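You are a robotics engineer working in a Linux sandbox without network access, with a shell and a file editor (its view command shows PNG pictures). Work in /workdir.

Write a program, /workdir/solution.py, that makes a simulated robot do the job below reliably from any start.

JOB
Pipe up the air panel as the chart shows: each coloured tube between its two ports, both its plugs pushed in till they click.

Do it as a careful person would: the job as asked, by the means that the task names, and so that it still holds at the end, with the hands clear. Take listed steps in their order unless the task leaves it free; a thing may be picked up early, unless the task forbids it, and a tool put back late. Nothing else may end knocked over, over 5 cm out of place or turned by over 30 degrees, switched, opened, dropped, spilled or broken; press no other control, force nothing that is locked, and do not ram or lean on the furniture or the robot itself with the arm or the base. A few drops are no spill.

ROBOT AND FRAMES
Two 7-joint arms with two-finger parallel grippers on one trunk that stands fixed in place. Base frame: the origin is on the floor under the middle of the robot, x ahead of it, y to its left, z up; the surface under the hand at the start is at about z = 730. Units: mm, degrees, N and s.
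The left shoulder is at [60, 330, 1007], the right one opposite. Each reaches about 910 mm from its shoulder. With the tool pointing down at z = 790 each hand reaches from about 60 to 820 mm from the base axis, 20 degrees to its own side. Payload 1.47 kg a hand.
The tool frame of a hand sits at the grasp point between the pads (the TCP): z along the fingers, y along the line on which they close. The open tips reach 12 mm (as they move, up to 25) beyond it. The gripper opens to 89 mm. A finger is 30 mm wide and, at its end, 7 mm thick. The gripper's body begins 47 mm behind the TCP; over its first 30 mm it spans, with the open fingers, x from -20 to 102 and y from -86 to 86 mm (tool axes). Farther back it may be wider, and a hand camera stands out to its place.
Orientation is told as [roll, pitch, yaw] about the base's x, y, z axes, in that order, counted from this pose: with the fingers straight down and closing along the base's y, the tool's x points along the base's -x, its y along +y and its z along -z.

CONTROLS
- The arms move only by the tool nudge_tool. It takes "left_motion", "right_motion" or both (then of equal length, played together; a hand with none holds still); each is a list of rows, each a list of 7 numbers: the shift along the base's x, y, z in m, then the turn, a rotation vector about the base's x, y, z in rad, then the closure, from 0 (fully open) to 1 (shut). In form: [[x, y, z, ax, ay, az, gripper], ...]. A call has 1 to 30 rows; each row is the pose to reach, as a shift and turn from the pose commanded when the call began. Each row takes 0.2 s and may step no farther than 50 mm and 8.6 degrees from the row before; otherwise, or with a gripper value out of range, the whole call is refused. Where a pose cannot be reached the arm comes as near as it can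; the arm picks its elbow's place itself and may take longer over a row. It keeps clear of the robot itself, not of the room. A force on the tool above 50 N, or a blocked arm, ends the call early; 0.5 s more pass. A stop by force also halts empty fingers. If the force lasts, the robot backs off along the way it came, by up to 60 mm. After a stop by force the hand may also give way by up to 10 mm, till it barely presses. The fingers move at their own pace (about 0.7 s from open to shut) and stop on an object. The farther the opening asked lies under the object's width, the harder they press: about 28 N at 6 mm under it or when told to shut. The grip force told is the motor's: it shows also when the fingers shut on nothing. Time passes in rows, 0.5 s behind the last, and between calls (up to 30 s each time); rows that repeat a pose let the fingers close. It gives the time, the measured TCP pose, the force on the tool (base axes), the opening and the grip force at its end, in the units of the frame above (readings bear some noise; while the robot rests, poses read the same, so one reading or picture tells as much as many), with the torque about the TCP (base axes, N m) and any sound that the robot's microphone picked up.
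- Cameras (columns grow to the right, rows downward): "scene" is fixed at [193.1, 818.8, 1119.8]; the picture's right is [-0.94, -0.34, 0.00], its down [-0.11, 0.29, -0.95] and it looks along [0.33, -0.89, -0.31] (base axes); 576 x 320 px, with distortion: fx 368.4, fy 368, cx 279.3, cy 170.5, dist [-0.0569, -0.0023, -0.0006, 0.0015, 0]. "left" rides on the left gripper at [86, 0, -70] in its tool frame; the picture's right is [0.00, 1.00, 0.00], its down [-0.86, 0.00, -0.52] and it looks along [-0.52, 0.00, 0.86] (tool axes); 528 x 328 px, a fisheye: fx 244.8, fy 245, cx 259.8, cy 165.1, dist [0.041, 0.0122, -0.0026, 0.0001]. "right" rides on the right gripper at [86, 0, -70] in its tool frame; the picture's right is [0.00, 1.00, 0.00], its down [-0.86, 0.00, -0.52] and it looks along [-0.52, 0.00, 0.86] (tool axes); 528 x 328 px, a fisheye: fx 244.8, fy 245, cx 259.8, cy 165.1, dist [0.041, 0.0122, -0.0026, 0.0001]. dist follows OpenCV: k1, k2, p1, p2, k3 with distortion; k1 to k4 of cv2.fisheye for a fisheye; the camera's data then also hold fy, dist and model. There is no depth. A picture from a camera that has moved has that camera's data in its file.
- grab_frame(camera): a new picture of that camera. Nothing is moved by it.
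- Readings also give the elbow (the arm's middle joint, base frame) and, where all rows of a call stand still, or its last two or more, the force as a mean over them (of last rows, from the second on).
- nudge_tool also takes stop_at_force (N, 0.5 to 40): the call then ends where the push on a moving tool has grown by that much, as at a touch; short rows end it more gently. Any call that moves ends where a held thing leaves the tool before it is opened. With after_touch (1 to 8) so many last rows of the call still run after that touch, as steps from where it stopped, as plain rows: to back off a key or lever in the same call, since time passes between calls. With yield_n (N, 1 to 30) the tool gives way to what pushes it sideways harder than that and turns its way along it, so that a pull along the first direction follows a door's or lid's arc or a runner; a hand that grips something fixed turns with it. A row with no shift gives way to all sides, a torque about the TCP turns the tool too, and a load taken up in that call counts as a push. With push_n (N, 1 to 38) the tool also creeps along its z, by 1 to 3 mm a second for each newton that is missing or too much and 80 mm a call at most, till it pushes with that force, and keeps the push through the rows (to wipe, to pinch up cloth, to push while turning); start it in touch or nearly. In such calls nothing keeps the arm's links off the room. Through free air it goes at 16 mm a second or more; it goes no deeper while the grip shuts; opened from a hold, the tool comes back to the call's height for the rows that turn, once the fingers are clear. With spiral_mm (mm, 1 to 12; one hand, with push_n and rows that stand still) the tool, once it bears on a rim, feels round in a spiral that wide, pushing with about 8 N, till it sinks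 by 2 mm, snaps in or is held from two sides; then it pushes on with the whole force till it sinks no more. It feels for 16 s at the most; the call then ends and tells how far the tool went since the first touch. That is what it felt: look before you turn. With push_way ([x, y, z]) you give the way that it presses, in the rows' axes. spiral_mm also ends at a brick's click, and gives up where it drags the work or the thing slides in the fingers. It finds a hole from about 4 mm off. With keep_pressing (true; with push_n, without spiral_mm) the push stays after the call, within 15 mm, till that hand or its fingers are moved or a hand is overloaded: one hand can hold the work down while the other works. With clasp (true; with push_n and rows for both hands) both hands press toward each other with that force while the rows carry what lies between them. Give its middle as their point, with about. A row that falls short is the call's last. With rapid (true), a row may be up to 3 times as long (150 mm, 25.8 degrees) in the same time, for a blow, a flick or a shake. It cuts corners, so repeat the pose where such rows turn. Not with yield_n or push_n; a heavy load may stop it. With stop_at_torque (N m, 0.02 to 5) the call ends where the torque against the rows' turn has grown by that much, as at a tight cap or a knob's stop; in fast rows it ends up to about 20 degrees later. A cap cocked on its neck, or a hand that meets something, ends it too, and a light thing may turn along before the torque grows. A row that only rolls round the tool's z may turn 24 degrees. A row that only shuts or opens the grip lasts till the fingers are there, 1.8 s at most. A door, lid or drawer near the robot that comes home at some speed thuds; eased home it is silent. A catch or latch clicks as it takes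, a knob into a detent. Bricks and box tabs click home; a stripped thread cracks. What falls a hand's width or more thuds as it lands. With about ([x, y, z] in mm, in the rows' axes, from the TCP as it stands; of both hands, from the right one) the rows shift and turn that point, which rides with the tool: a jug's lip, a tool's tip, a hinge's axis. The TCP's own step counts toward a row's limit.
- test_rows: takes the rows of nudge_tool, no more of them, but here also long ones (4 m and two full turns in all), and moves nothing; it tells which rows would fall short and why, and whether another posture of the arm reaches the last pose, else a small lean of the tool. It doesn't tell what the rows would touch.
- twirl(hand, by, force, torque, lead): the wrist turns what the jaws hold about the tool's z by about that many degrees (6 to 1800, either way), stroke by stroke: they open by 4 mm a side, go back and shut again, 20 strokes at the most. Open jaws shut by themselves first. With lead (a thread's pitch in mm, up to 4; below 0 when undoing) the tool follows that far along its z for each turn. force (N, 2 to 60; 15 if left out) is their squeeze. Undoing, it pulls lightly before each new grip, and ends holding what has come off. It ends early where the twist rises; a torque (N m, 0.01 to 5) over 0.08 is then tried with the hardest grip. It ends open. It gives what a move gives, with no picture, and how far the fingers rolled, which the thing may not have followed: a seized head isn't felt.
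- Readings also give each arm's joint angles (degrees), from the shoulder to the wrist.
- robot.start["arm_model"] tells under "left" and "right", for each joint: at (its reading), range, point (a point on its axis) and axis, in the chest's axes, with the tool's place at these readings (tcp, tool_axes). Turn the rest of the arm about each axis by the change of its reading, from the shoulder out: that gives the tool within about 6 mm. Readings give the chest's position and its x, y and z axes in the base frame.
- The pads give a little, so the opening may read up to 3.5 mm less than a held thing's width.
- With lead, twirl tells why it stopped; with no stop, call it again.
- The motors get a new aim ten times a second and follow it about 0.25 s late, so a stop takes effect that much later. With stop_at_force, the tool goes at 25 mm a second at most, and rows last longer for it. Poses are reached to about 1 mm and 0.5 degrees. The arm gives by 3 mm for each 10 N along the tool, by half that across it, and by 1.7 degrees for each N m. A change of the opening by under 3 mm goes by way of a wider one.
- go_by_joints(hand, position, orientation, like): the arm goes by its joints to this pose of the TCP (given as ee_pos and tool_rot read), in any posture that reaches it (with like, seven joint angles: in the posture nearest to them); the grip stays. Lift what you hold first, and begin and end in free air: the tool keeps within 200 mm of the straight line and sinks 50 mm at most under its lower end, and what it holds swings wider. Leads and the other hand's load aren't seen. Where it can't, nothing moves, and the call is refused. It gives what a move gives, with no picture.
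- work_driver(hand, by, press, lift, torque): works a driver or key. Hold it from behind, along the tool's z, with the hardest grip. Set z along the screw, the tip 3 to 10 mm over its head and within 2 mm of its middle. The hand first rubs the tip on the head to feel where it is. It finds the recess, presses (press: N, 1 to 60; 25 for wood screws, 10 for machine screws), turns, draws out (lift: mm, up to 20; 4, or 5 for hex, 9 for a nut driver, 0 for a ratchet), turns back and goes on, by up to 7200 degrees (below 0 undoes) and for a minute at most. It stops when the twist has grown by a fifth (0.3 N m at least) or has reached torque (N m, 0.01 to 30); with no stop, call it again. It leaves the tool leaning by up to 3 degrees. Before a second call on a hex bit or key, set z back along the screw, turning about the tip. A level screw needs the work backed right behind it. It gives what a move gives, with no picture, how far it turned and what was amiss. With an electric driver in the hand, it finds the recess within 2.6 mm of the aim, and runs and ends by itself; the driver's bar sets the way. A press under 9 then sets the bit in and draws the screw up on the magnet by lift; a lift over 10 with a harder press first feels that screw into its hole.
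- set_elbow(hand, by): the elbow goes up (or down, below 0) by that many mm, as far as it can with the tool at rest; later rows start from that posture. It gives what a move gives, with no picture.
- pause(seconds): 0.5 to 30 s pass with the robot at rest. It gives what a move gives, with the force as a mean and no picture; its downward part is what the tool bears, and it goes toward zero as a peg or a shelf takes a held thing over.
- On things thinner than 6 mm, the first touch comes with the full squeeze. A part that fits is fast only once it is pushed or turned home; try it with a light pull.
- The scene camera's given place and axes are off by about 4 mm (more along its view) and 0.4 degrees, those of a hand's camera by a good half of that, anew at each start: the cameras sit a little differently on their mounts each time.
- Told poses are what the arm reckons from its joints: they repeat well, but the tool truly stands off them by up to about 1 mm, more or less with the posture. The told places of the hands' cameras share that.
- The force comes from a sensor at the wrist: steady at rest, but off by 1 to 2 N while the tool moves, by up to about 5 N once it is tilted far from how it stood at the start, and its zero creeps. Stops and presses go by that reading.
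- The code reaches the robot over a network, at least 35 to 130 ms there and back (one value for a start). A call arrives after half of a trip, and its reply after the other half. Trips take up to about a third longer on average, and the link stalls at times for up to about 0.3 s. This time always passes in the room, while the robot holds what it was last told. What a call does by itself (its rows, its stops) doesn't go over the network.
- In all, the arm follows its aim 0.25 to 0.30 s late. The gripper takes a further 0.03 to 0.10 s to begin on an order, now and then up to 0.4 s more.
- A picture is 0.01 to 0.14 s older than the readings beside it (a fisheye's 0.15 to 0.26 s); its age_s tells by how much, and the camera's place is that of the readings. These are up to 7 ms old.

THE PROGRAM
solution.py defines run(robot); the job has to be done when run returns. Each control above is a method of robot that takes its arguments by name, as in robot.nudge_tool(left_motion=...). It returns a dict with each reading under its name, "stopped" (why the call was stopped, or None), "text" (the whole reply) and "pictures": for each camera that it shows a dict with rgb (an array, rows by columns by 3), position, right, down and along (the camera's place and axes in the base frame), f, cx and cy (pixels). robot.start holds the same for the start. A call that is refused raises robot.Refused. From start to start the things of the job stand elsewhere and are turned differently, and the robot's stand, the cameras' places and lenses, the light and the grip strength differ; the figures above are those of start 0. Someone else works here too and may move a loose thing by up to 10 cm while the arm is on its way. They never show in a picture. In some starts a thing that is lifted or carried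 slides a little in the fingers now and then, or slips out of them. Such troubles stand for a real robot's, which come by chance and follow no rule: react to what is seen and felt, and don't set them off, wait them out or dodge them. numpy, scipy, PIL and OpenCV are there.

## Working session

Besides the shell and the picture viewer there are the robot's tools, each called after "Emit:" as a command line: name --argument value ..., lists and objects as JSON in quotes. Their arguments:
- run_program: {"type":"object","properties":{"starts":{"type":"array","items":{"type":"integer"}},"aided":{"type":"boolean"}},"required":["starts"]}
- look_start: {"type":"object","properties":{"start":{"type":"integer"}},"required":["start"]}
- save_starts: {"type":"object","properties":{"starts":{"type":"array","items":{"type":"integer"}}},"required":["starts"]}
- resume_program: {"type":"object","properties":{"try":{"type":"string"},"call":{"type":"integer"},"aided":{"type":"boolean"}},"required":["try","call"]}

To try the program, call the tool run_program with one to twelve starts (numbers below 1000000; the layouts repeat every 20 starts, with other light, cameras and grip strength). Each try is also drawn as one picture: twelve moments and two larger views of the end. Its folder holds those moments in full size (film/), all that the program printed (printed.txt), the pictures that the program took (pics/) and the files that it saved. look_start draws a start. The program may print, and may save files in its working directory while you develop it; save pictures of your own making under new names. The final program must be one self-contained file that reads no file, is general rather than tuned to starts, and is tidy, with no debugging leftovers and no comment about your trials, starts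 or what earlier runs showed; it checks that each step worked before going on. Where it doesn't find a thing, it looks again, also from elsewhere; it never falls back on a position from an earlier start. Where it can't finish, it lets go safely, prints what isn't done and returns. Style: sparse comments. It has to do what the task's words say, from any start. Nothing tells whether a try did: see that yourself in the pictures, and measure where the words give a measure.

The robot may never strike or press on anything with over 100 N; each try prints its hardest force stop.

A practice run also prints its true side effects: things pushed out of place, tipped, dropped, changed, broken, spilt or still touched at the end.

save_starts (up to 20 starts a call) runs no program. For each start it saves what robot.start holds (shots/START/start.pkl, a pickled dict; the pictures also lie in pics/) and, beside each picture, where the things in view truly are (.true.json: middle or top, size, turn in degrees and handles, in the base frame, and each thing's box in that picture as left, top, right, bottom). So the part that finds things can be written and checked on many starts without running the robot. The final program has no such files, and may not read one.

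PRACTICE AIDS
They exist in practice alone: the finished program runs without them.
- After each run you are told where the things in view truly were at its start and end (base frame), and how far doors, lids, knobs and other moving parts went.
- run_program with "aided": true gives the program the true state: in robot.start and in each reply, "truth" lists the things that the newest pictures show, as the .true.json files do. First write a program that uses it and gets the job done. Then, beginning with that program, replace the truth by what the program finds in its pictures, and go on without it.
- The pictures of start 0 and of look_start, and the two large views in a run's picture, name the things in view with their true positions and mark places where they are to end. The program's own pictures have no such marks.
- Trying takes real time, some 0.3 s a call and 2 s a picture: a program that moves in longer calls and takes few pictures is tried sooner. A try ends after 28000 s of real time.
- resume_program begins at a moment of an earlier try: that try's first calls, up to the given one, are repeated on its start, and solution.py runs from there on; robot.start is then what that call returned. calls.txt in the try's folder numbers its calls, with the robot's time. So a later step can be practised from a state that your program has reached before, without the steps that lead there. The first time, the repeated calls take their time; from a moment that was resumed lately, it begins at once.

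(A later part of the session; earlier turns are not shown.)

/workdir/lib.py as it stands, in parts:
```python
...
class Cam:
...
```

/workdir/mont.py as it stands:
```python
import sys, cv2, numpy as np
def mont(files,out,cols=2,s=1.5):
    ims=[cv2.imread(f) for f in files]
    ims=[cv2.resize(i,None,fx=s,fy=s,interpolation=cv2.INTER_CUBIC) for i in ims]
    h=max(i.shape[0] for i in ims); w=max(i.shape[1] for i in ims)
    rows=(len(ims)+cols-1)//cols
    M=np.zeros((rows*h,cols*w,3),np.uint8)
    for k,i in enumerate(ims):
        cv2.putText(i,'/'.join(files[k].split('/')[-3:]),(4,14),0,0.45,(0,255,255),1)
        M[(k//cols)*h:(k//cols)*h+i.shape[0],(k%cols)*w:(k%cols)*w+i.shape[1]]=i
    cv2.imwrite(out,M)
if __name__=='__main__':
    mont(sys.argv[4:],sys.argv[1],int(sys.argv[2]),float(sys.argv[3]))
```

Emit:
run_program --starts '[0]' --aided true

```text
start 0: the program ran to its end; ended at 24 s after 27 calls; force stops 0; side effects: air yellow tube b is still touched; picture: runs/003_start0/film.png
truly, at the start (base frame, mm): blue air tube middle [421.0, 26.0, 735.0]; blue plug middle [547.0, 61.0, 736.0], turned -92.0 degrees; blue plug middle [551.0, -22.0, 737.0], turned -92.0 degrees; red air tube middle [456.0, -377.0, 733.0]; red plug middle [556.0, -286.0, 736.0], turned -67.0 degrees; red plug middle [591.0, -369.0, 736.0], turned -67.0 degrees; yellow air tube middle [310.0, 295.0, 730.0]; yellow plug middle [430.0, 355.0, 736.0], turned -82.0 degrees; yellow plug middle [442.0, 267.0, 736.0], turned -82.0 degrees; green air tube middle [458.0, 32.0, 734.0]; green plug middle [561.0, 123.0, 736.0], turned -67.0 degrees; green plug middle [591.0, 37.0, 736.0], turned -68.0 degrees; black air tube middle [421.0, -186.0, 733.0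]; black plug middle [501.0, -77.0, 736.0], turned -56.0 degrees; black plug middle [551.0, -152.0, 736.0], turned -56.0 degrees
truly, at the end (base frame, mm): blue air tube middle [421.0, 26.0, 735.0]; blue plug middle [547.0, 61.0, 736.0], turned -92.0 degrees; blue plug middle [551.0, -22.0, 737.0], turned -92.0 degrees; red air tube middle [456.0, -377.0, 733.0]; red plug middle [556.0, -286.0, 736.0], turned -67.0 degrees; red plug middle [591.0, -369.0, 736.0], turned -67.0 degrees; yellow air tube middle [445.0, 187.0, 743.0]; yellow plug middle [433.0, 363.0, 737.0], turned -24.0 degrees; yellow plug middle [624.0, 140.0, 775.0], turned -90.0 degrees; green air tube middle [458.0, 32.0, 734.0]; green plug middle [561.0, 123.0, 736.0], turned -67.0 degrees; green plug middle [591.0, 37.0, 736.0], turned -68.0 degrees; black air tube middle [421.0, -186.0, 733.0]; black plug middle [501.0, -77.0, 736.0], turned -56.0 degrees; black plug middle [551.0, -152.0, 736.0], turned -56.0 degrees; tube chart middle [849.0, -9.0, 863.0], turned -86.0 degrees
e t 17.8 []
[] [0.02, -0.01, 0.04]
left go [614.  139.6 795.3] [0, 0, 0] -> [612.8, 139.4, 795.3] [-0.2, -0.1, 0.3] F [-8.0, 2.1, 4.4] w 12.8 28.3 None t 19.0 []
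[] [-0.01, -0.01, 0.05]
left go [616.  139.6 795.3] [0, 0, 0] -> [614.2, 139.8, 795.3] [0.0, 0.4, -0.1] F [-12.5, 3.3, 6.6] w 12.8 28.1 None t 20.1 []
[] [0.03, 0.02, 0.08]
left go [618.  139.6 795.3] [0, 0, 0] -> [618.1, 139.7, 795.0] [0.2, 0.3, -0.1] F [-12.9, 3.3, 6.8] w 12.8 28.0 None t 21.3 []
[] [0.12, 0.09, 0.06]
left go [620.  139.6 795.3] [0, 0, 0] -> [618.0, 139.7, 794.9] [0.2, 0.1, -0.1] F [-15.4, 3.2, 6.8] w 12.8 27.4 None t 22.3 []
[] [0.05, 0.15, 0.08]
left go [622.  139.6 795.3] [0, 0, 0] -> [618.9, 139.9, 794.6] [-0.2, 0.7, 0.0] F [-23.4, 4.3, 9.7] w 12.8 28.2 None t 23.7 []
[] [0.1, 0.28, 0.08]
time: 23.7
left_ee_pos: [618.9, 139.9, 794.6]
left_tool_rot: [-0.2, 0.7, 0.0]
left_wrist_force: [-23.4, 4.3, 9.7]
left_wrist_torque: [0.1, 0.28, 0.08]
left_width: 12.8
left_grip_force: 28.2
left_joint angles: [30.4, 36.3, -13.9, 96.8, 11.4, 49.0, -168.5]
left_elbow: [250.9, 232.2, 1213.0]
right_ee_pos: [419.4, -349.8, 1000.3]
right_tool_rot: [-0.1, 0.0, 0.0]
right_wrist_force: [-0.3, 0.1, -0.3]
right_wrist_torque: [-0.01, -0.05, 0.0]
right_width: 88.8
right_grip_force: 0.1
right_joint angles: [68.1, -45.5, -54.4, 130.9, -36.0, 81.8, -150.3]
right_elbow: [29.9, -519.9, 1233.7]
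left joints allow a turn about the tool's z of: [40.0, -360.0]
chest position: [-0.7, -0.1, 1007.1]
chest axes: [[1.0, 0.0, 0.0007], [0.0, 1.0, -0.0001], [-0.0007, 0.0001, 1.0]]
     {'name': 'yellow air tube', 'centre': [445.0, 187.0, 743.0], 'corners': [[602.0, 140.0, 774.0], [424.0, 343.0, 737.0], [375.0, 189.0, 732.0], [431.0, 125.0, 737.0]], 'top_z': 774.0}
     {'name': 'yellow plug', 'centre': [433.0, 363.0, 737.0], 'size': [13.0, 13.0, 48.0], 'yaw': -24.0, 'tilt': 90, 'foot_top_z': [730.0, 743.0]}
     {'name': 'yellow plug', 'centre': [624.0, 140.0, 775.0], 'size': [13.0, 13.0, 48.0], 'yaw': -90.0, 'tilt': 91, 'foot_top_z': [766.0, 783.0]}
     {'name': 'yellow air tube', 'centre': [445.0, 187.0, 743.0], 'corners': [[602.0, 140.0, 774.0], [424.0, 343.0, 737.0], [375.0, 189.0, 732.0], [431.0, 125.0, 737.0]], 'top_z': 774.0}
     {'name': 'yellow plug', 'centre': [433.0, 363.0, 737.0], 'size': [13.0, 13.0, 48.0], 'yaw': -24.0, 'tilt': 90, 'foot_top_z': [730.0, 743.0]}
     {'name': 'yellow plug', 'centre': [624.0, 140.0, 775.0], 'size': [13.0, 13.0, 48.0], 'yaw': -90.0, 'tilt': 91, 'foot_top_z': [766.0, 783.0]}
```

```bash
cd /workdir; grep -v "air tube" runs/003_start0/printed.txt | cut -c1-200 | head -60;  python3 mont.py v/a.png 3 1.2 runs/003_start0/pics/0{0[1-9],[1-9]?}_*.png
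```

```text
right go [ 420 -350 1000] [0, 0, 0] -> [419.7, -350.0, 999.8] [-0.1, 0.1, 0.0] F [-0.1, 0.3, -0.1] w 88.8 0.1 None t 1.6 []
left go [436 266 790] [0, 0, 8] -> [435.7, 266.5, 789.9] [0.3, 0.0, 7.9] F [0.0, -0.2, -0.1] w 30.8 0.0 None t 4.1 []
left go [436 266 757] [0, 0, 8] -> [436.2, 265.5, 756.6] [-0.2, -0.2, 7.8] F [0.0, 0.1, 0.5] w 30.8 0.0 None t 5.1 []
     {'name': 'yellow plug', 'centre': [430.0, 355.0, 736.0], 'size': [13.0, 13.0, 48.0], 'yaw': -82.0, 'tilt': 90, 'foot_top_z': [730.0, 743.0]}
     {'name': 'yellow plug', 'centre': [442.0, 267.0, 736.0], 'size': [13.0, 13.0, 48.0], 'yaw': -82.0, 'tilt': 90, 'foot_top_z': [729.0, 744.0]}
left go [436 266 757] [0, 0, 8] -> [435.9, 266.4, 757.9] [-0.3, 0.3, 8.3] F [0.0, 0.3, 0.2] w 12.8 27.5 None t 6.6 []
     {'name': 'yellow plug', 'centre': [430.0, 355.0, 737.0], 'size': [13.0, 13.0, 48.0], 'yaw': -82.0, 'tilt': 90, 'foot_top_z': [730.0, 743.0]}
     {'name': 'yellow plug', 'centre': [442.0, 267.0, 737.0], 'size': [13.0, 13.0, 48.0], 'yaw': -82.0, 'tilt': 90, 'foot_top_z': [730.0, 745.0]}
left go [436 266 800] [0, 0, 8] -> [435.9, 266.4, 799.7] [0.5, 0.0, 7.9] F [-0.1, 0.0, -0.1] w 12.8 27.5 None t 7.8 []
     {'name': 'yellow plug', 'centre': [430.0, 355.0, 737.0], 'size': [13.0, 13.0, 48.0], 'yaw': -82.0, 'tilt': 90, 'foot_top_z': [729.0, 744.0]}
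     {'name': 'yellow plug', 'centre': [442.0, 268.0, 779.0], 'size': [13.0, 13.0, 48.0], 'yaw': -82.0, 'tilt': 90, 'foot_top_z': [772.0, 787.0]}
     {'name': 'yellow plug', 'centre': [430.0, 355.0, 737.0], 'size': [13.0, 13.0, 48.0], 'yaw': -82.0, 'tilt': 90, 'foot_top_z': [729.0, 744.0]}
     {'name': 'yellow plug', 'centre': [442.0, 268.0, 779.0], 'size': [13.0, 13.0, 48.0], 'yaw': -82.0, 'tilt': 90, 'foot_top_z': [772.0, 787.0]}
left go [560 140 797] [0, 0, 0] -> [560.0, 139.4, 797.1] [-0.3, 0.0, 0.1] F [-0.1, 0.3, 0.0] w 12.8 28.2 None t 10.5 []
     {'name': 'yellow plug', 'centre': [433.0, 363.0, 737.0], 'size': [13.0, 13.0, 48.0], 'yaw': -40.0, 'tilt': 90, 'foot_top_z': [730.0, 743.0]}
     {'name': 'yellow plug', 'centre': [566.0, 140.0, 776.0], 'size': [13.0, 13.0, 48.0], 'yaw': -90.0, 'tilt': 90, 'foot_top_z': [769.0, 784.0]}
     {'name': 'yellow plug', 'centre': [433.0, 363.0, 737.0], 'size': [13.0, 13.0, 48.0], 'yaw': -40.0, 'tilt': 90, 'foot_top_z': [730.0, 743.0]}
     {'name': 'yellow plug', 'centre': [566.0, 140.0, 776.0], 'size': [13.0, 13.0, 48.0], 'yaw': -90.0, 'tilt': 90, 'foot_top_z': [769.0, 784.0]}
left go [600.  139.6 795.3] [0, 0, 0] -> [600.2, 139.8, 794.8] [-0.3, 0.0, 0.1] F [0.1, 0.1, -0.1] w 12.8 27.5 None t 11.9 []
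     {'name': 'yellow plug', 'centre': [433.0, 363.0, 737.0], 'size': [13.0, 13.0, 48.0], 'yaw': -29.0, 'tilt': 90, 'foot_top_z': [730.0, 743.0]}
     {'name': 'yellow plug', 'centre': [606.0, 140.0, 774.0], 'size': [13.0, 13.0, 48.0], 'yaw': -90.0, 'tilt': 90, 'foot_top_z': [767.0, 782.0]}
left go [604.  139.6 795.3] [0, 0, 0] -> [604.0, 139.1, 795.8] [0.2, 0.1, 0.1] F [-0.1, 0.1, -0.1] w 12.8 28.6 None t 13.0 []
     {'name': 'yellow plug', 'centre': [433.0, 363.0, 737.0], 'size': [13.0, 13.0, 48.0], 'yaw': -28.0, 'tilt': 90, 'foot_top_z': [730.0, 743.0]}
     {'name': 'yellow plug', 'centre': [610.0, 139.0, 775.0], 'size': [13.0, 13.0, 48.0], 'yaw': -90.0, 'tilt': 90, 'foot_top_z': [768.0, 783.0]}
left go [606.  139.6 795.3] [0, 0, 0] -> [605.8, 139.8, 795.5] [0.4, -0.3, -0.4] F [-0.1, 0.0, -0.1] w 12.8 27.5 None t 14.2 []
[] [0.0, -0.01, 0.0]
left go [608.  139.6 795.3] [0, 0, 0] -> [607.8, 139.7, 795.4] [-0.2, 0.0, 0.2] F [-2.2, 1.3, 1.4] w 12.8 28.0 None t 15.4 []
[] [0.03, 0.0, 0.04]
left go [610.  139.6 795.3] [0, 0, 0] -> [608.9, 139.4, 795.3] [-0.2, 0.0, 0.2] F [-4.1, 1.6, 2.9] w 12.8 27.6 None t 16.6 []
[] [0.02, -0.05, 0.05]
left go [612.  139.6 795.3] [0, 0, 0] -> [611.9, 139.6, 795.4] [0.4, 0.3, -0.3] F [-5.6, 1.6, 3.6] w 12.8 28.0 None t 17.8 []
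[] [0.02, -0.01, 0.04]
left go [614.  139.6 795.3] [0, 0, 0] -> [612.8, 139.4, 795.3] [-0.2, -0.1, 0.3] F [-8.0, 2.1, 4.4] w 12.8 28.3 None t 19.0 []
[] [-0.01, -0.01, 0.05]
left go [616.  139.6 795.3] [0, 0, 0] -> [614.2, 139.8, 795.3] [0.0, 0.4, -0.1] F [-12.5, 3.3, 6.6] w 12.8 28.1 None t 20.1 []
[] [0.03, 0.02, 0.08]
left go [618.  139.6 795.3] [0, 0, 0] -> [618.1, 139.7, 795.0] [0.2, 0.3, -0.1] F [-12.9, 3.3, 6.8] w 12.8 28.0 None t 21.3 []
[] [0.12, 0.09, 0.06]
left go [620.  139.6 795.3] [0, 0, 0] -> [618.0, 139.7, 794.9] [0.2, 0.1, -0.1] F [-15.4, 3.2, 6.8] w 12.8 27.4 None t 22.3 []
[] [0.05, 0.15, 0.08]
left go [622.  139.6 795.3] [0, 0, 0] -> [618.9, 139.9, 794.6] [-0.2, 0.7, 0.0] F [-23.4, 4.3, 9.7] w 12.8 28.2 None t 23.7 []
[] [0.1, 0.28, 0.08]
time: 23.7
left_ee_pos: [618.9, 139.9, 794.6]
left_tool_rot: [-0.2, 0.7, 0.0]
left_wrist_force: [-23.4, 4.3, 9.7]
left_wrist_torque: [0.1, 0.28, 0.08]
left_width: 12.8
left_grip_force: 28.2
left_joint angles: [30.4, 36.3, -13.9, 96.8, 11.4, 49.0, -168.5]
left_elbow: [250.9, 232.2, 1213.0]
right_ee_pos: [419.4, -349.8, 1000.3]
right_tool_rot: [-0.1, 0.0, 0.0]
right_wrist_force: [-0.3, 0.1, -0.3]
right_wrist_torque: [-0.01, -0.05, 0.0]
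right_width: 88.8
right_grip_force: 0.1
right_joint angles: [68.1, -45.5, -54.4, 130.9, -36.0, 81.8, -150.3]
right_elbow: [29.9, -519.9, 1233.7]
left joints allow a turn about the tool's z of: [40.0, -360.0]
```

View /workdir/v/a.png

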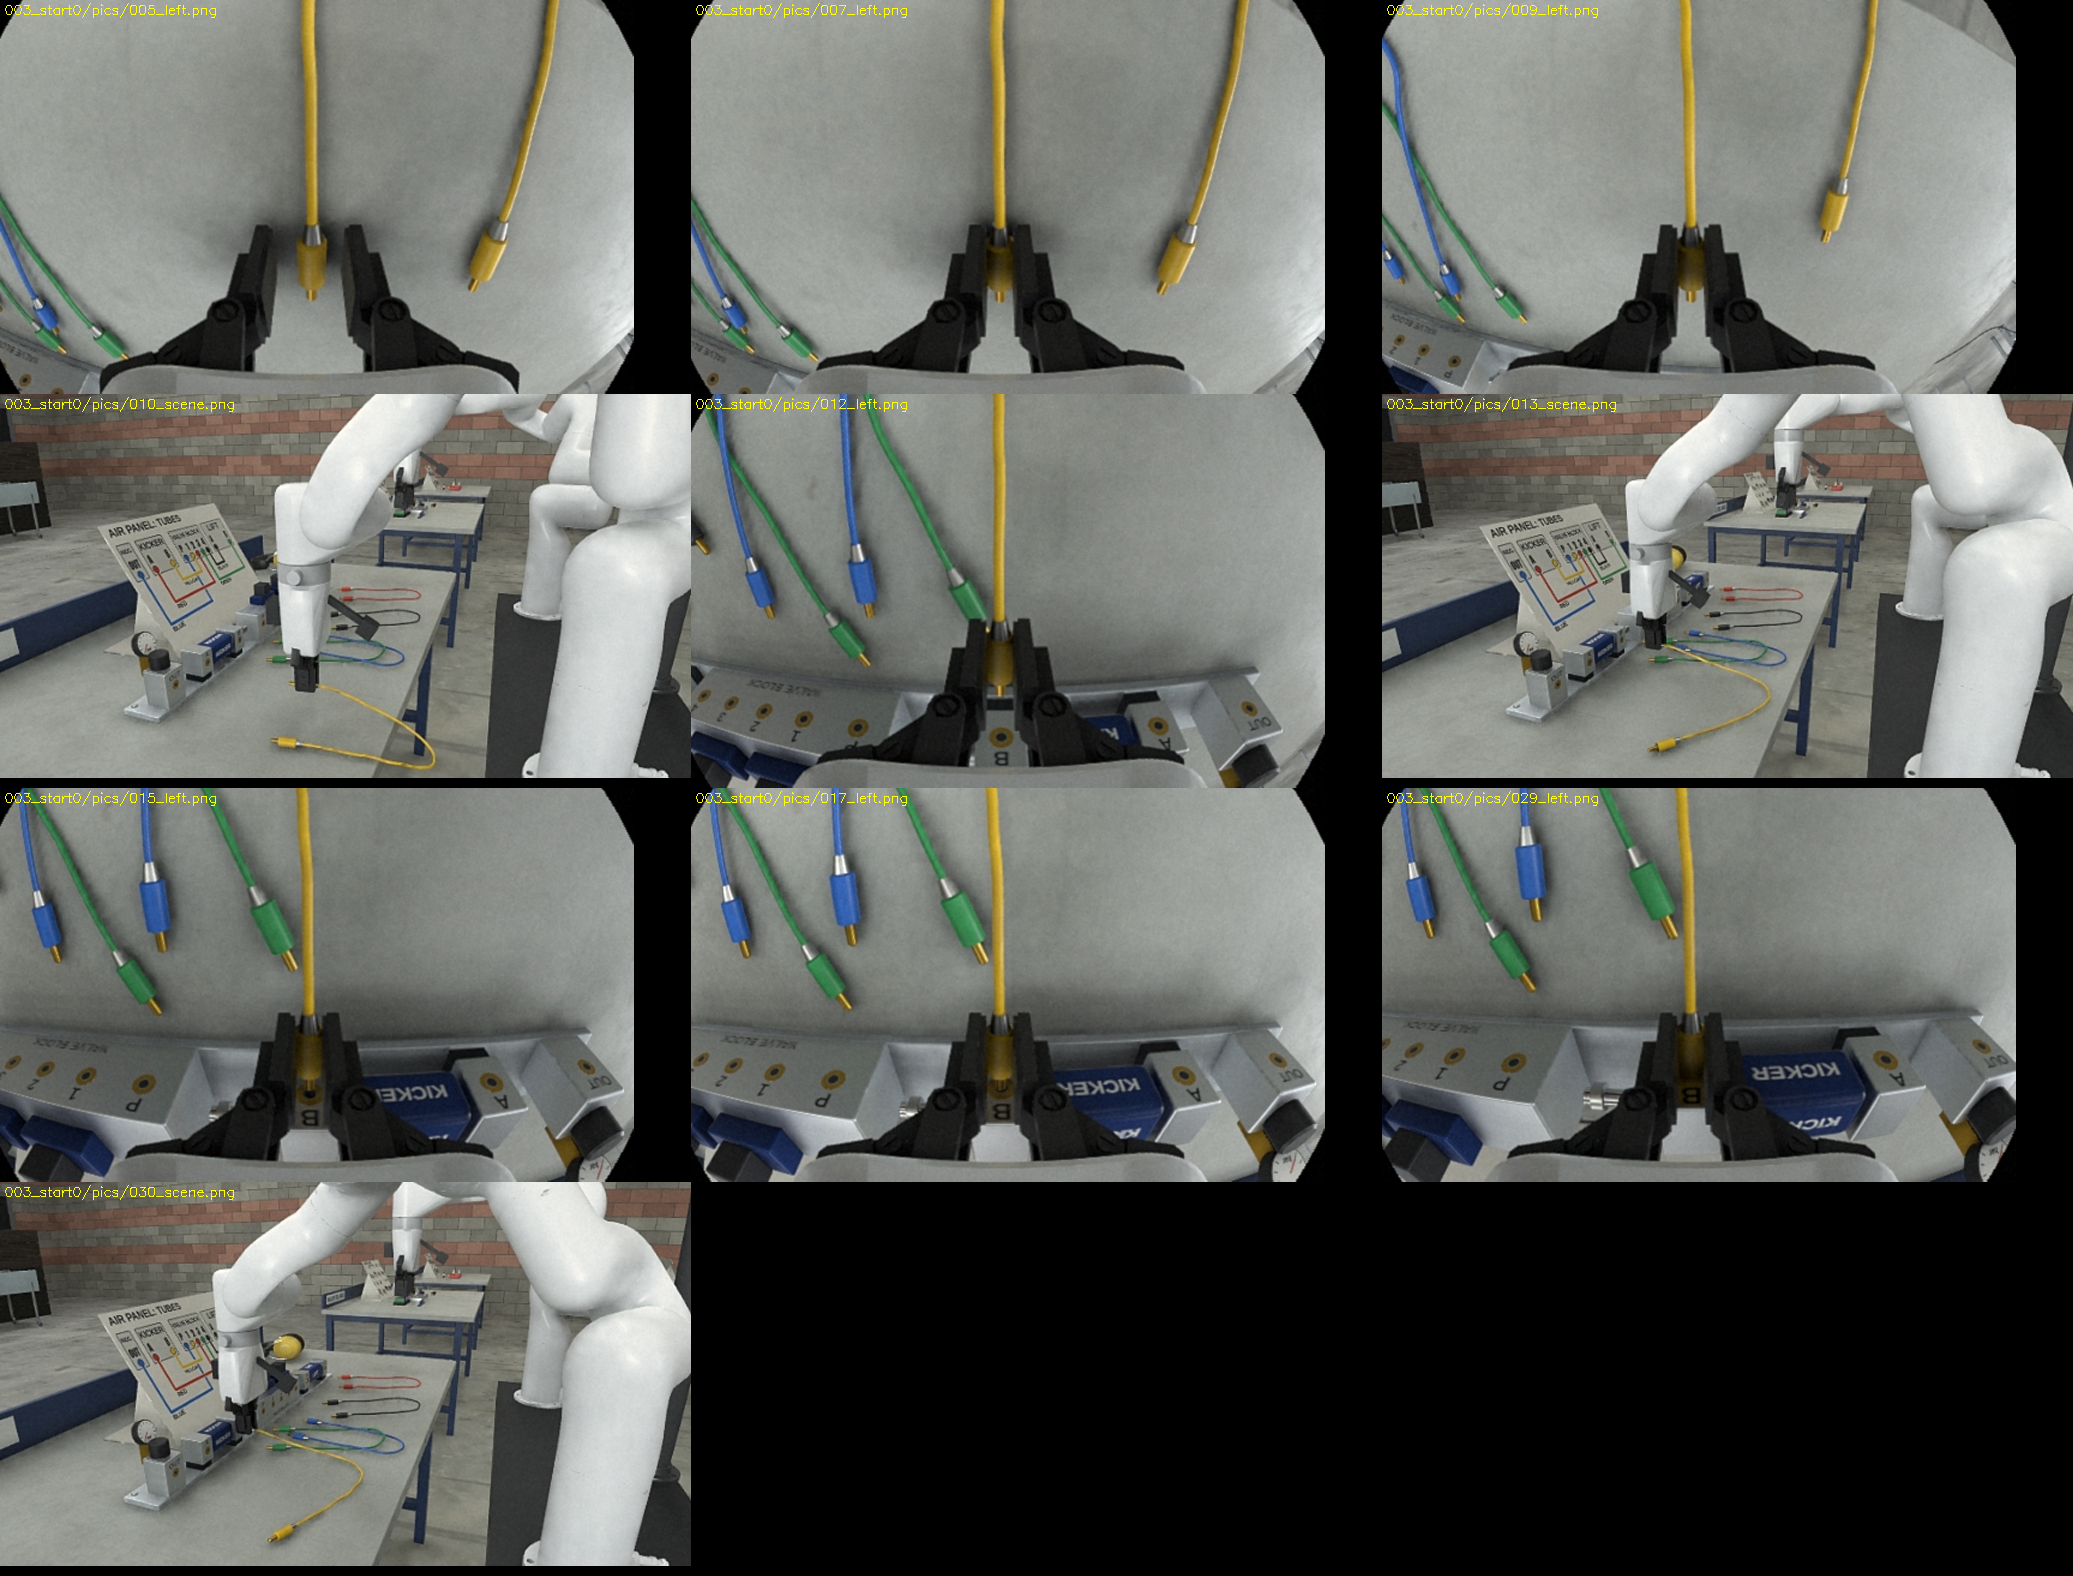

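```bash
cd /workdir; cat runs/003_start0/calls.txt | tr '\n' ';'; cat > mot.py <<'E'

def rot_of(rpy):
    return Rot.from_euler("xyz", rpy, degrees=True)

STD = ('time', 'left_', 'right_', 'chest', 'left joints', 'right joints')
def extra(s):
    return [l for l in s['text'].split('\n') if not l.startswith(STD)], {k: v for k, v in s.items() if not k.startswith(STD + ('text', 'pictures', 'truth', 'stopped'))}

class Bot:
    def __init__(self, robot):
        self.r = robot
        self.s = robot.start
        self.g = {"left": 0.0, "right": 0.0}
        self.cp = {h: self.pos(h) for h in self.g}
        self.cr = {h: self.rot(h) for h in self.g}
    def pos(self, h): return np.array(self.s[h + "_ee_pos"], float)
    def rot(self, h): return rot_of(self.s[h + "_tool_rot"])
    def rows(self, h, p, rpy, g, step=40):
        d = (np.array(p, float) - self.cp[h]) / 1000
        w = (rot_of(rpy) * self.cr[h].inv()).as_rotvec() if rpy is not None else np.zeros(3)
        n = int(max(1, math.ceil(np.linalg.norm(d) * 1000 / step), math.ceil(np.degrees(np.linalg.norm(w)) / 8)))
        return [[*(d * k / n), *(w * k / n), g] for k in range(1, n + 1)]
    def go(self, h, p, rpy=None, g=None, step=40, hold=1, **kw):
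        if g is not None: self.g[h] = g
        rows = self.rows(h, p, rpy, self.g[h], step)
        rows += [rows[-1]] * hold
        self.s = self.r.nudge_tool(**{h + "_motion": [[float(v) for v in r] for r in rows]}, **kw)
        s = self.s
        self.cp[h] = np.array(p, float)
        if rpy is not None: self.cr[h] = rot_of(rpy)
        if s['stopped'] or 'push_n' in kw:
            self.cp[h] = self.pos(h)
        print(h, 'go', np.round(p, 1), rpy, '->', s[h + '_ee_pos'], s[h + '_tool_rot'], 'F', s[h + '_wrist_force'], s[h + '_wrist_torque'], 'w', s[h + '_width'], s[h + '_grip_force'], 't', s['time'], extra(s))
        return s
    def look(self, c):
        s = self.r.grab_frame(camera=c)
        return Cam(s["pictures"][c])

def tr(s, name):
    for t in s.get('truth', []):
        if name in t['name']: print('    ', t['name'], t['centre'], t.get('yaw'), t.get('tilt'))
E
cat lib.py mot.py > solution.py; cat >> solution.py <<'E'

def run(robot):
    b = Bot(robot); b.g['left'] = 1.0
    def look(c):
        s = robot.grab_frame(camera=c); tr(s, 'yellow plug')
    b.go('left', [604, 139.9, 796], [0, 0, 0], step=20); look('left')
    for x in range(606, 627, 1):
        s = b.go('left', [x, 139.9, 796], [0, 0, 0], step=2, hold=2)
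        if abs(s['left_wrist_force'][0]) > 25: break
    look('left')
    for x in range(x-2, 610, -2):
        s = b.go('left', [x, 139.9, 796], [0, 0, 0], step=2, hold=2)
        if s['left_wrist_force'][0] > 12: break
    look('left')
    b.go('left', [618, 139.9, 796], [0, 0, 0], step=2, hold=2)
    b.go('left', [618, 139.9, 796], [0, 0, 0], 0.72, step=2, hold=3); look('left')
    b.go('left', [610, 139.9, 840], [0, 0, 0], 0.72); look('left')
    b.go('left', [560, 139.9, 860], [0, 0, 0], 0); look('left')
    look('scene')
E
```

```text
1 1.6 s nudge_tool;2 4.1 s nudge_tool;3 5.1 s nudge_tool;4 5.2 s grab_frame;5 6.6 s nudge_tool;6 6.6 s grab_frame;7 7.8 s nudge_tool;8 7.8 s grab_frame;9 7.9 s grab_frame;10 10.5 s nudge_tool;11 10.5 s grab_frame;12 10.5 s grab_frame;13 11.9 s nudge_tool;14 12.0 s grab_frame;15 13.0 s nudge_tool;16 13.0 s grab_frame;17 14.2 s nudge_tool;18 15.4 s nudge_tool;19 16.6 s nudge_tool;20 17.8 s nudge_tool;21 19.0 s nudge_tool;22 20.1 s nudge_tool;23 21.3 s nudge_tool;24 22.3 s nudge_tool;25 23.7 s nudge_tool;26 23.8 s grab_frame;27 23.8 s grab_frame;
```

Emit:
resume_program --try "runs/003_start0" --call 14 --aided true

```text
start 0: the program ran to its end; ended at 53 s after 40 calls; force stops 0; side effects: none; picture: runs/004_start0/film.png
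truly, at the start (base frame, mm): blue air tube middle [421.0, 26.0, 735.0]; blue plug middle [547.0, 61.0, 736.0], turned -92.0 degrees; blue plug middle [551.0, -22.0, 737.0], turned -92.0 degrees; red air tube middle [456.0, -377.0, 733.0]; red plug middle [556.0, -286.0, 736.0], turned -67.0 degrees; red plug middle [591.0, -369.0, 736.0], turned -67.0 degrees; yellow air tube middle [310.0, 295.0, 730.0]; yellow plug middle [430.0, 355.0, 736.0], turned -82.0 degrees; yellow plug middle [442.0, 267.0, 736.0], turned -82.0 degrees; green air tube middle [458.0, 32.0, 734.0]; green plug middle [561.0, 123.0, 736.0], turned -67.0 degrees; green plug middle [591.0, 37.0, 736.0], turned -68.0 degrees; black air tube middle [421.0, -186.0, 733.0]; black plug middle [501.0, -77.0, 736.0], turned -56.0 degrees; black plug middle [551.0, -152.0, 736.0], turned -56.0 degrees
truly, at the end (base frame, mm): blue air tube middle [421.0, 26.0, 735.0]; blue plug middle [547.0, 61.0, 736.0], turned -92.0 degrees; blue plug middle [551.0, -22.0, 737.0], turned -92.0 degrees; red air tube middle [456.0, -377.0, 733.0]; red plug middle [556.0, -286.0, 736.0], turned -67.0 degrees; red plug middle [591.0, -369.0, 736.0], turned -67.0 degrees; yellow air tube middle [444.0, 187.0, 743.0]; yellow plug middle [433.0, 363.0, 737.0], turned -23.0 degrees; yellow plug middle [622.0, 140.0, 775.0], turned -90.0 degrees; green air tube middle [458.0, 32.0, 734.0]; green plug middle [561.0, 123.0, 736.0], turned -67.0 degrees; green plug middle [591.0, 37.0, 736.0], turned -68.0 degrees; black air tube middle [421.0, -186.0, 733.0]; black plug middle [501.0, -77.0, 736.0], turned -56.0 degrees; black plug middle [551.0, -152.0, 736.0], turned -56.0 degrees; tube chart middle [849.0, -9.0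, 863.0], turned -86.0 degrees
 27.8 t 35.6 ([], {})
left go [625.  139.9 796. ] [0, 0, 0] -> [618.1, 139.3, 795.6] [0.5, 0.7, 0.0] F [-15.5, 1.4, 3.6] [0.08, 0.14, 0.03] w 12.8 28.0 t 36.8 ([], {})
left go [626.  139.9 796. ] [0, 0, 0] -> [618.2, 139.3, 795.6] [0.6, 0.8, 0.0] F [-17.5, 1.7, 4.4] [0.05, 0.16, 0.04] w 12.8 28.0 t 38.0 ([], {})
     yellow plug [433.0, 363.0, 737.0] -24.0 90
     yellow plug [624.0, 140.0, 775.0] -90.0 89
left go [624.  139.9 796. ] [0, 0, 0] -> [618.1, 139.3, 795.5] [0.5, 0.7, 0.0] F [-15.6, 1.5, 3.8] [0.07, 0.14, 0.03] w 12.8 28.2 t 39.2 ([], {})
left go [622.  139.9 796. ] [0, 0, 0] -> [618.1, 139.3, 795.4] [0.5, 0.5, 0.0] F [-10.7, 0.4, 1.4] [0.05, 0.1, 0.01] w 12.8 28.0 t 40.4 ([], {})
left go [620.  139.9 796. ] [0, 0, 0] -> [618.0, 139.3, 795.4] [0.5, 0.3, 0.0] F [-6.6, 0.3, -0.6] [0.07, 0.13, 0.0] w 12.8 28.3 t 41.6 ([], {})
left go [618.  139.9 796. ] [0, 0, 0] -> [617.9, 139.4, 795.3] [0.4, 0.0, 0.0] F [-0.3, -0.4, -3.0] [0.0, 0.09, -0.02] w 12.8 27.5 t 42.8 ([], {})
left go [616.  139.9 796. ] [0, 0, 0] -> [617.8, 139.4, 795.2] [0.3, -0.3, 0.0] F [5.8, -1.5, -5.8] [-0.05, 0.02, -0.04] w 12.8 27.8 t 44.0 ([], {})
left go [614.  139.9 796. ] [0, 0, 0] -> [617.5, 139.5, 795.3] [0.3, -0.4, 0.1] F [9.1, -1.5, -6.6] [-0.04, 0.03, -0.04] w 12.8 27.6 t 45.2 ([], {})
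left go [612.  139.9 796. ] [0, 0, 0] -> [615.9, 139.7, 795.4] [0.2, -0.4, 0.0] F [9.0, -2.2, -7.1] [-0.01, 0.05, -0.06] w 12.8 27.8 t 46.4 ([], {})
     yellow plug [433.0, 363.0, 737.0] -23.0 90
     yellow plug [622.0, 140.0, 775.0] -90.0 91
left go [618.  139.9 796. ] [0, 0, 0] -> [616.1, 139.5, 795.7] [0.5, 0.2, 0.1] F [-5.5, 1.1, -0.7] [0.0, 0.08, 0.03] w 12.8 27.7 t 48.0 ([], {})
left go [618.  139.9 796. ] [0, 0, 0] -> [616.1, 139.5, 795.6] [0.5, 0.3, 0.1] F [-0.1, -0.2, 0.2] [0.02, -0.01, 0.0] w 25.2 0.1 t 50.0 ([], {})
     yellow plug [433.0, 363.0, 737.0] -23.0 90
     yellow plug [622.0, 140.0, 775.0] -90.0 90
left go [610.  139.9 840. ] [0, 0, 0] -> [609.7, 139.7, 839.9] [0.4, 0.0, 0.1] F [-0.5, -0.1, 0.3] [0.02, -0.07, 0.0] w 25.2 0.1 t 51.2 ([], {})
     yellow plug [433.0, 363.0, 737.0] -23.0 90
     yellow plug [622.0, 140.0, 775.0] -90.0 90
left go [560.  139.9 860. ] [0, 0, 0] -> [560.0, 139.8, 860.1] [0.3, 0.0, -0.3] F [0.2, -0.4, -0.2] [0.07, 0.03, 0.0] w 88.8 0.0 t 52.4 ([], {})
     yellow plug [433.0, 363.0, 737.0] -23.0 90
     yellow plug [622.0, 140.0, 775.0] -90.0 90
     yellow plug [433.0, 363.0, 737.0] -23.0 90
     yellow plug [622.0, 140.0, 775.0] -90.0 90
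```

```bash
cd /workdir; cat runs/004_start0/printed.txt | cut -c1-220 | head -32
```

```text
left go [604.  139.9 796. ] [0, 0, 0] -> [604.3, 139.2, 796.0] [0.2, 0.1, 0.1] F [-0.1, 0.1, -0.1] [-0.02, 0.0, 0.0] w 12.8 28.0 t 13.0 ([], {})
     yellow plug [433.0, 363.0, 737.0] -29.0 90
     yellow plug [610.0, 140.0, 776.0] -90.0 90
left go [606.  139.9 796. ] [0, 0, 0] -> [605.9, 140.0, 796.0] [0.2, 0.1, 0.1] F [-0.1, -0.3, 0.0] [0.04, -0.02, 0.0] w 12.8 27.5 t 14.2 ([], {})
left go [607.  139.9 796. ] [0, 0, 0] -> [606.9, 139.6, 795.6] [0.2, 0.2, 0.1] F [-0.6, -0.1, -0.5] [0.03, 0.03, 0.01] w 12.8 27.6 t 15.4 ([], {})
left go [608.  139.9 796. ] [0, 0, 0] -> [607.4, 139.6, 795.6] [0.4, 0.1, 0.0] F [-1.3, -0.9, -3.0] [-0.01, 0.09, -0.02] w 12.8 27.8 t 16.6 ([], {})
left go [609.  139.9 796. ] [0, 0, 0] -> [607.5, 139.5, 795.4] [0.3, 0.1, 0.0] F [-2.1, -1.0, -2.6] [-0.03, 0.14, -0.03] w 12.8 28.1 t 17.8 ([], {})
left go [610.  139.9 796. ] [0, 0, 0] -> [608.8, 139.3, 795.6] [0.4, 0.1, 0.1] F [-3.5, -0.4, -1.5] [0.0, 0.11, -0.01] w 12.8 27.5 t 19.0 ([], {})
left go [611.  139.9 796. ] [0, 0, 0] -> [609.3, 139.2, 795.6] [0.4, 0.2, 0.1] F [-4.6, 0.1, -1.3] [-0.04, 0.12, 0.0] w 12.8 28.6 t 20.1 ([], {})
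left go [612.  139.9 796. ] [0, 0, 0] -> [610.9, 139.5, 795.5] [0.4, 0.1, 0.1] F [-2.7, -0.8, -2.4] [0.07, 0.14, -0.01] w 12.8 28.2 t 21.3 ([], {})
left go [613.  139.9 796. ] [0, 0, 0] -> [611.7, 139.5, 795.5] [0.4, 0.2, 0.1] F [-4.3, -0.1, -1.7] [-0.01, 0.12, -0.01] w 12.8 28.4 t 22.5 ([], {})
left go [614.  139.9 796. ] [0, 0, 0] -> [612.0, 139.5, 795.6] [0.4, 0.3, 0.1] F [-5.4, 0.2, -1.1] [-0.02, 0.12, 0.0] w 12.8 27.6 t 23.7 ([], {})
left go [615.  139.9 796. ] [0, 0, 0] -> [612.5, 139.5, 795.7] [0.4, 0.3, 0.0] F [-7.0, 0.1, -0.6] [-0.01, 0.13, 0.0] w 12.8 28.4 t 24.9 ([], {})
left go [616.  139.9 796. ] [0, 0, 0] -> [612.7, 139.5, 795.7] [0.4, 0.4, 0.0] F [-7.5, 0.3, -0.3] [-0.02, 0.16, 0.0] w 12.8 27.8 t 26.1 ([], {})
left go [617.  139.9 796. ] [0, 0, 0] -> [613.1, 139.5, 795.7] [0.4, 0.4, 0.0] F [-9.2, 0.4, 0.7] [-0.03, 0.14, 0.0] w 12.8 28.0 t 27.3 ([], {})
left go [618.  139.9 796. ] [0, 0, 0] -> [614.1, 139.6, 795.7] [0.5, 0.5, 0.1] F [-12.2, 1.4, 1.6] [0.0, 0.12, 0.03] w 12.8 27.7 t 28.5 ([], {})
left go [619.  139.9 796. ] [0, 0, 0] -> [614.1, 139.6, 795.7] [0.5, 0.5, 0.1] F [-11.9, 1.3, 1.3] [0.02, 0.15, 0.03] w 12.8 28.4 t 29.7 ([], {})
left go [620.  139.9 796. ] [0, 0, 0] -> [617.1, 139.4, 795.8] [0.5, 0.4, 0.0] F [-9.4, 0.5, 0.6] [0.03, 0.12, 0.01] w 12.8 28.0 t 30.9 (['heard: snap'], {'heard': 'snap'})
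left go [621.  139.9 796. ] [0, 0, 0] -> [617.7, 139.5, 795.4] [0.4, 0.4, 0.0] F [-9.4, 0.3, 0.5] [0.01, 0.1, 0.01] w 12.8 27.8 t 32.0 ([], {})
left go [622.  139.9 796. ] [0, 0, 0] -> [618.2, 139.5, 795.4] [0.4, 0.4, 0.0] F [-9.3, 0.2, 1.0] [0.03, 0.15, 0.01] w 12.8 28.0 t 33.2 ([], {})
left go [623.  139.9 796. ] [0, 0, 0] -> [618.1, 139.3, 795.6] [0.5, 0.6, 0.1] F [-13.4, 1.6, 3.1] [0.04, 0.13, 0.03] w 12.8 27.7 t 34.4 ([], {})
left go [624.  139.9 796. ] [0, 0, 0] -> [618.1, 139.3, 795.6] [0.5, 0.7, 0.0] F [-15.8, 1.4, 3.8] [0.08, 0.09, 0.04] w 12.8 27.8 t 35.6 ([], {})
left go [625.  139.9 796. ] [0, 0, 0] -> [618.1, 139.3, 795.6] [0.5, 0.7, 0.0] F [-15.5, 1.4, 3.6] [0.08, 0.14, 0.03] w 12.8 28.0 t 36.8 ([], {})
left go [626.  139.9 796. ] [0, 0, 0] -> [618.2, 139.3, 795.6] [0.6, 0.8, 0.0] F [-17.5, 1.7, 4.4] [0.05, 0.16, 0.04] w 12.8 28.0 t 38.0 ([], {})
     yellow plug [433.0, 363.0, 737.0] -24.0 90
     yellow plug [624.0, 140.0, 775.0] -90.0 89
left go [624.  139.9 796. ] [0, 0, 0] -> [618.1, 139.3, 795.5] [0.5, 0.7, 0.0] F [-15.6, 1.5, 3.8] [0.07, 0.14, 0.03] w 12.8 28.2 t 39.2 ([], {})
left go [622.  139.9 796. ] [0, 0, 0] -> [618.1, 139.3, 795.4] [0.5, 0.5, 0.0] F [-10.7, 0.4, 1.4] [0.05, 0.1, 0.01] w 12.8 28.0 t 40.4 ([], {})
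left go [620.  139.9 796. ] [0, 0, 0] -> [618.0, 139.3, 795.4] [0.5, 0.3, 0.0] F [-6.6, 0.3, -0.6] [0.07, 0.13, 0.0] w 12.8 28.3 t 41.6 ([], {})
left go [618.  139.9 796. ] [0, 0, 0] -> [617.9, 139.4, 795.3] [0.4, 0.0, 0.0] F [-0.3, -0.4, -3.0] [0.0, 0.09, -0.02] w 12.8 27.5 t 42.8 ([], {})
left go [616.  139.9 796. ] [0, 0, 0] -> [617.8, 139.4, 795.2] [0.3, -0.3, 0.0] F [5.8, -1.5, -5.8] [-0.05, 0.02, -0.04] w 12.8 27.8 t 44.0 ([], {})
left go [614.  139.9 796. ] [0, 0, 0] -> [617.5, 139.5, 795.3] [0.3, -0.4, 0.1] F [9.1, -1.5, -6.6] [-0.04, 0.03, -0.04] w 12.8 27.6 t 45.2 ([], {})
```

```bash
cd /workdir; cat lib.py mot.py > solution.py; cat >> solution.py <<'E'

def both(b, pl, rl, pr, rr, hold=1):
    A = b.rows('left', pl, rl, 0); B = b.rows('right', pr, rr, 0)
    n = max(len(A), len(B)) + hold
    A += [A[-1]] * (n - len(A)); B += [B[-1]] * (n - len(B))
    b.s = b.r.nudge_tool(left_motion=[[float(v) for v in r] for r in A], right_motion=[[float(v) for v in r] for r in B])
    b.cp = {'left': np.array(pl, float), 'right': np.array(pr, float)}; b.cr = {'left': rot_of(rl), 'right': rot_of(rr)}
    print(b.s['left_ee_pos'], b.s['left_tool_rot'], b.s['left_joint angles'], b.s['right_ee_pos'], b.s['right_tool_rot'], b.s['right_joint angles'], extra(b.s))

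def run(robot):
    b = Bot(robot)
    both(b, [400, 280, 950], [0, -15, 0], [400, -150, 950], [0, -15, 0]); b.look('left'); b.look('right')
    both(b, [470, 280, 1000], [0, 20, 0], [470, -150, 1000], [0, 20, 0]); b.look('left'); b.look('right')
    both(b, [400, 150, 850], [0, -20, 10], [400, -250, 850], [0, -20, -10]); b.look('left'); b.look('right')
    for p, r in (([680, 560, 795], [0, 0, 0]), ([600, 500, 757], [0, 0, -30]), ([650, -100, 795], [0, 0, 0]), ([450, 200, 757], [0, 0, -90])):
        t = robot.test_rows(left_motion=[[float(v) for v in x] for x in b.rows('left', p, r, 0)])
        print(p, r, t)
E
```

```text
(no output)
```

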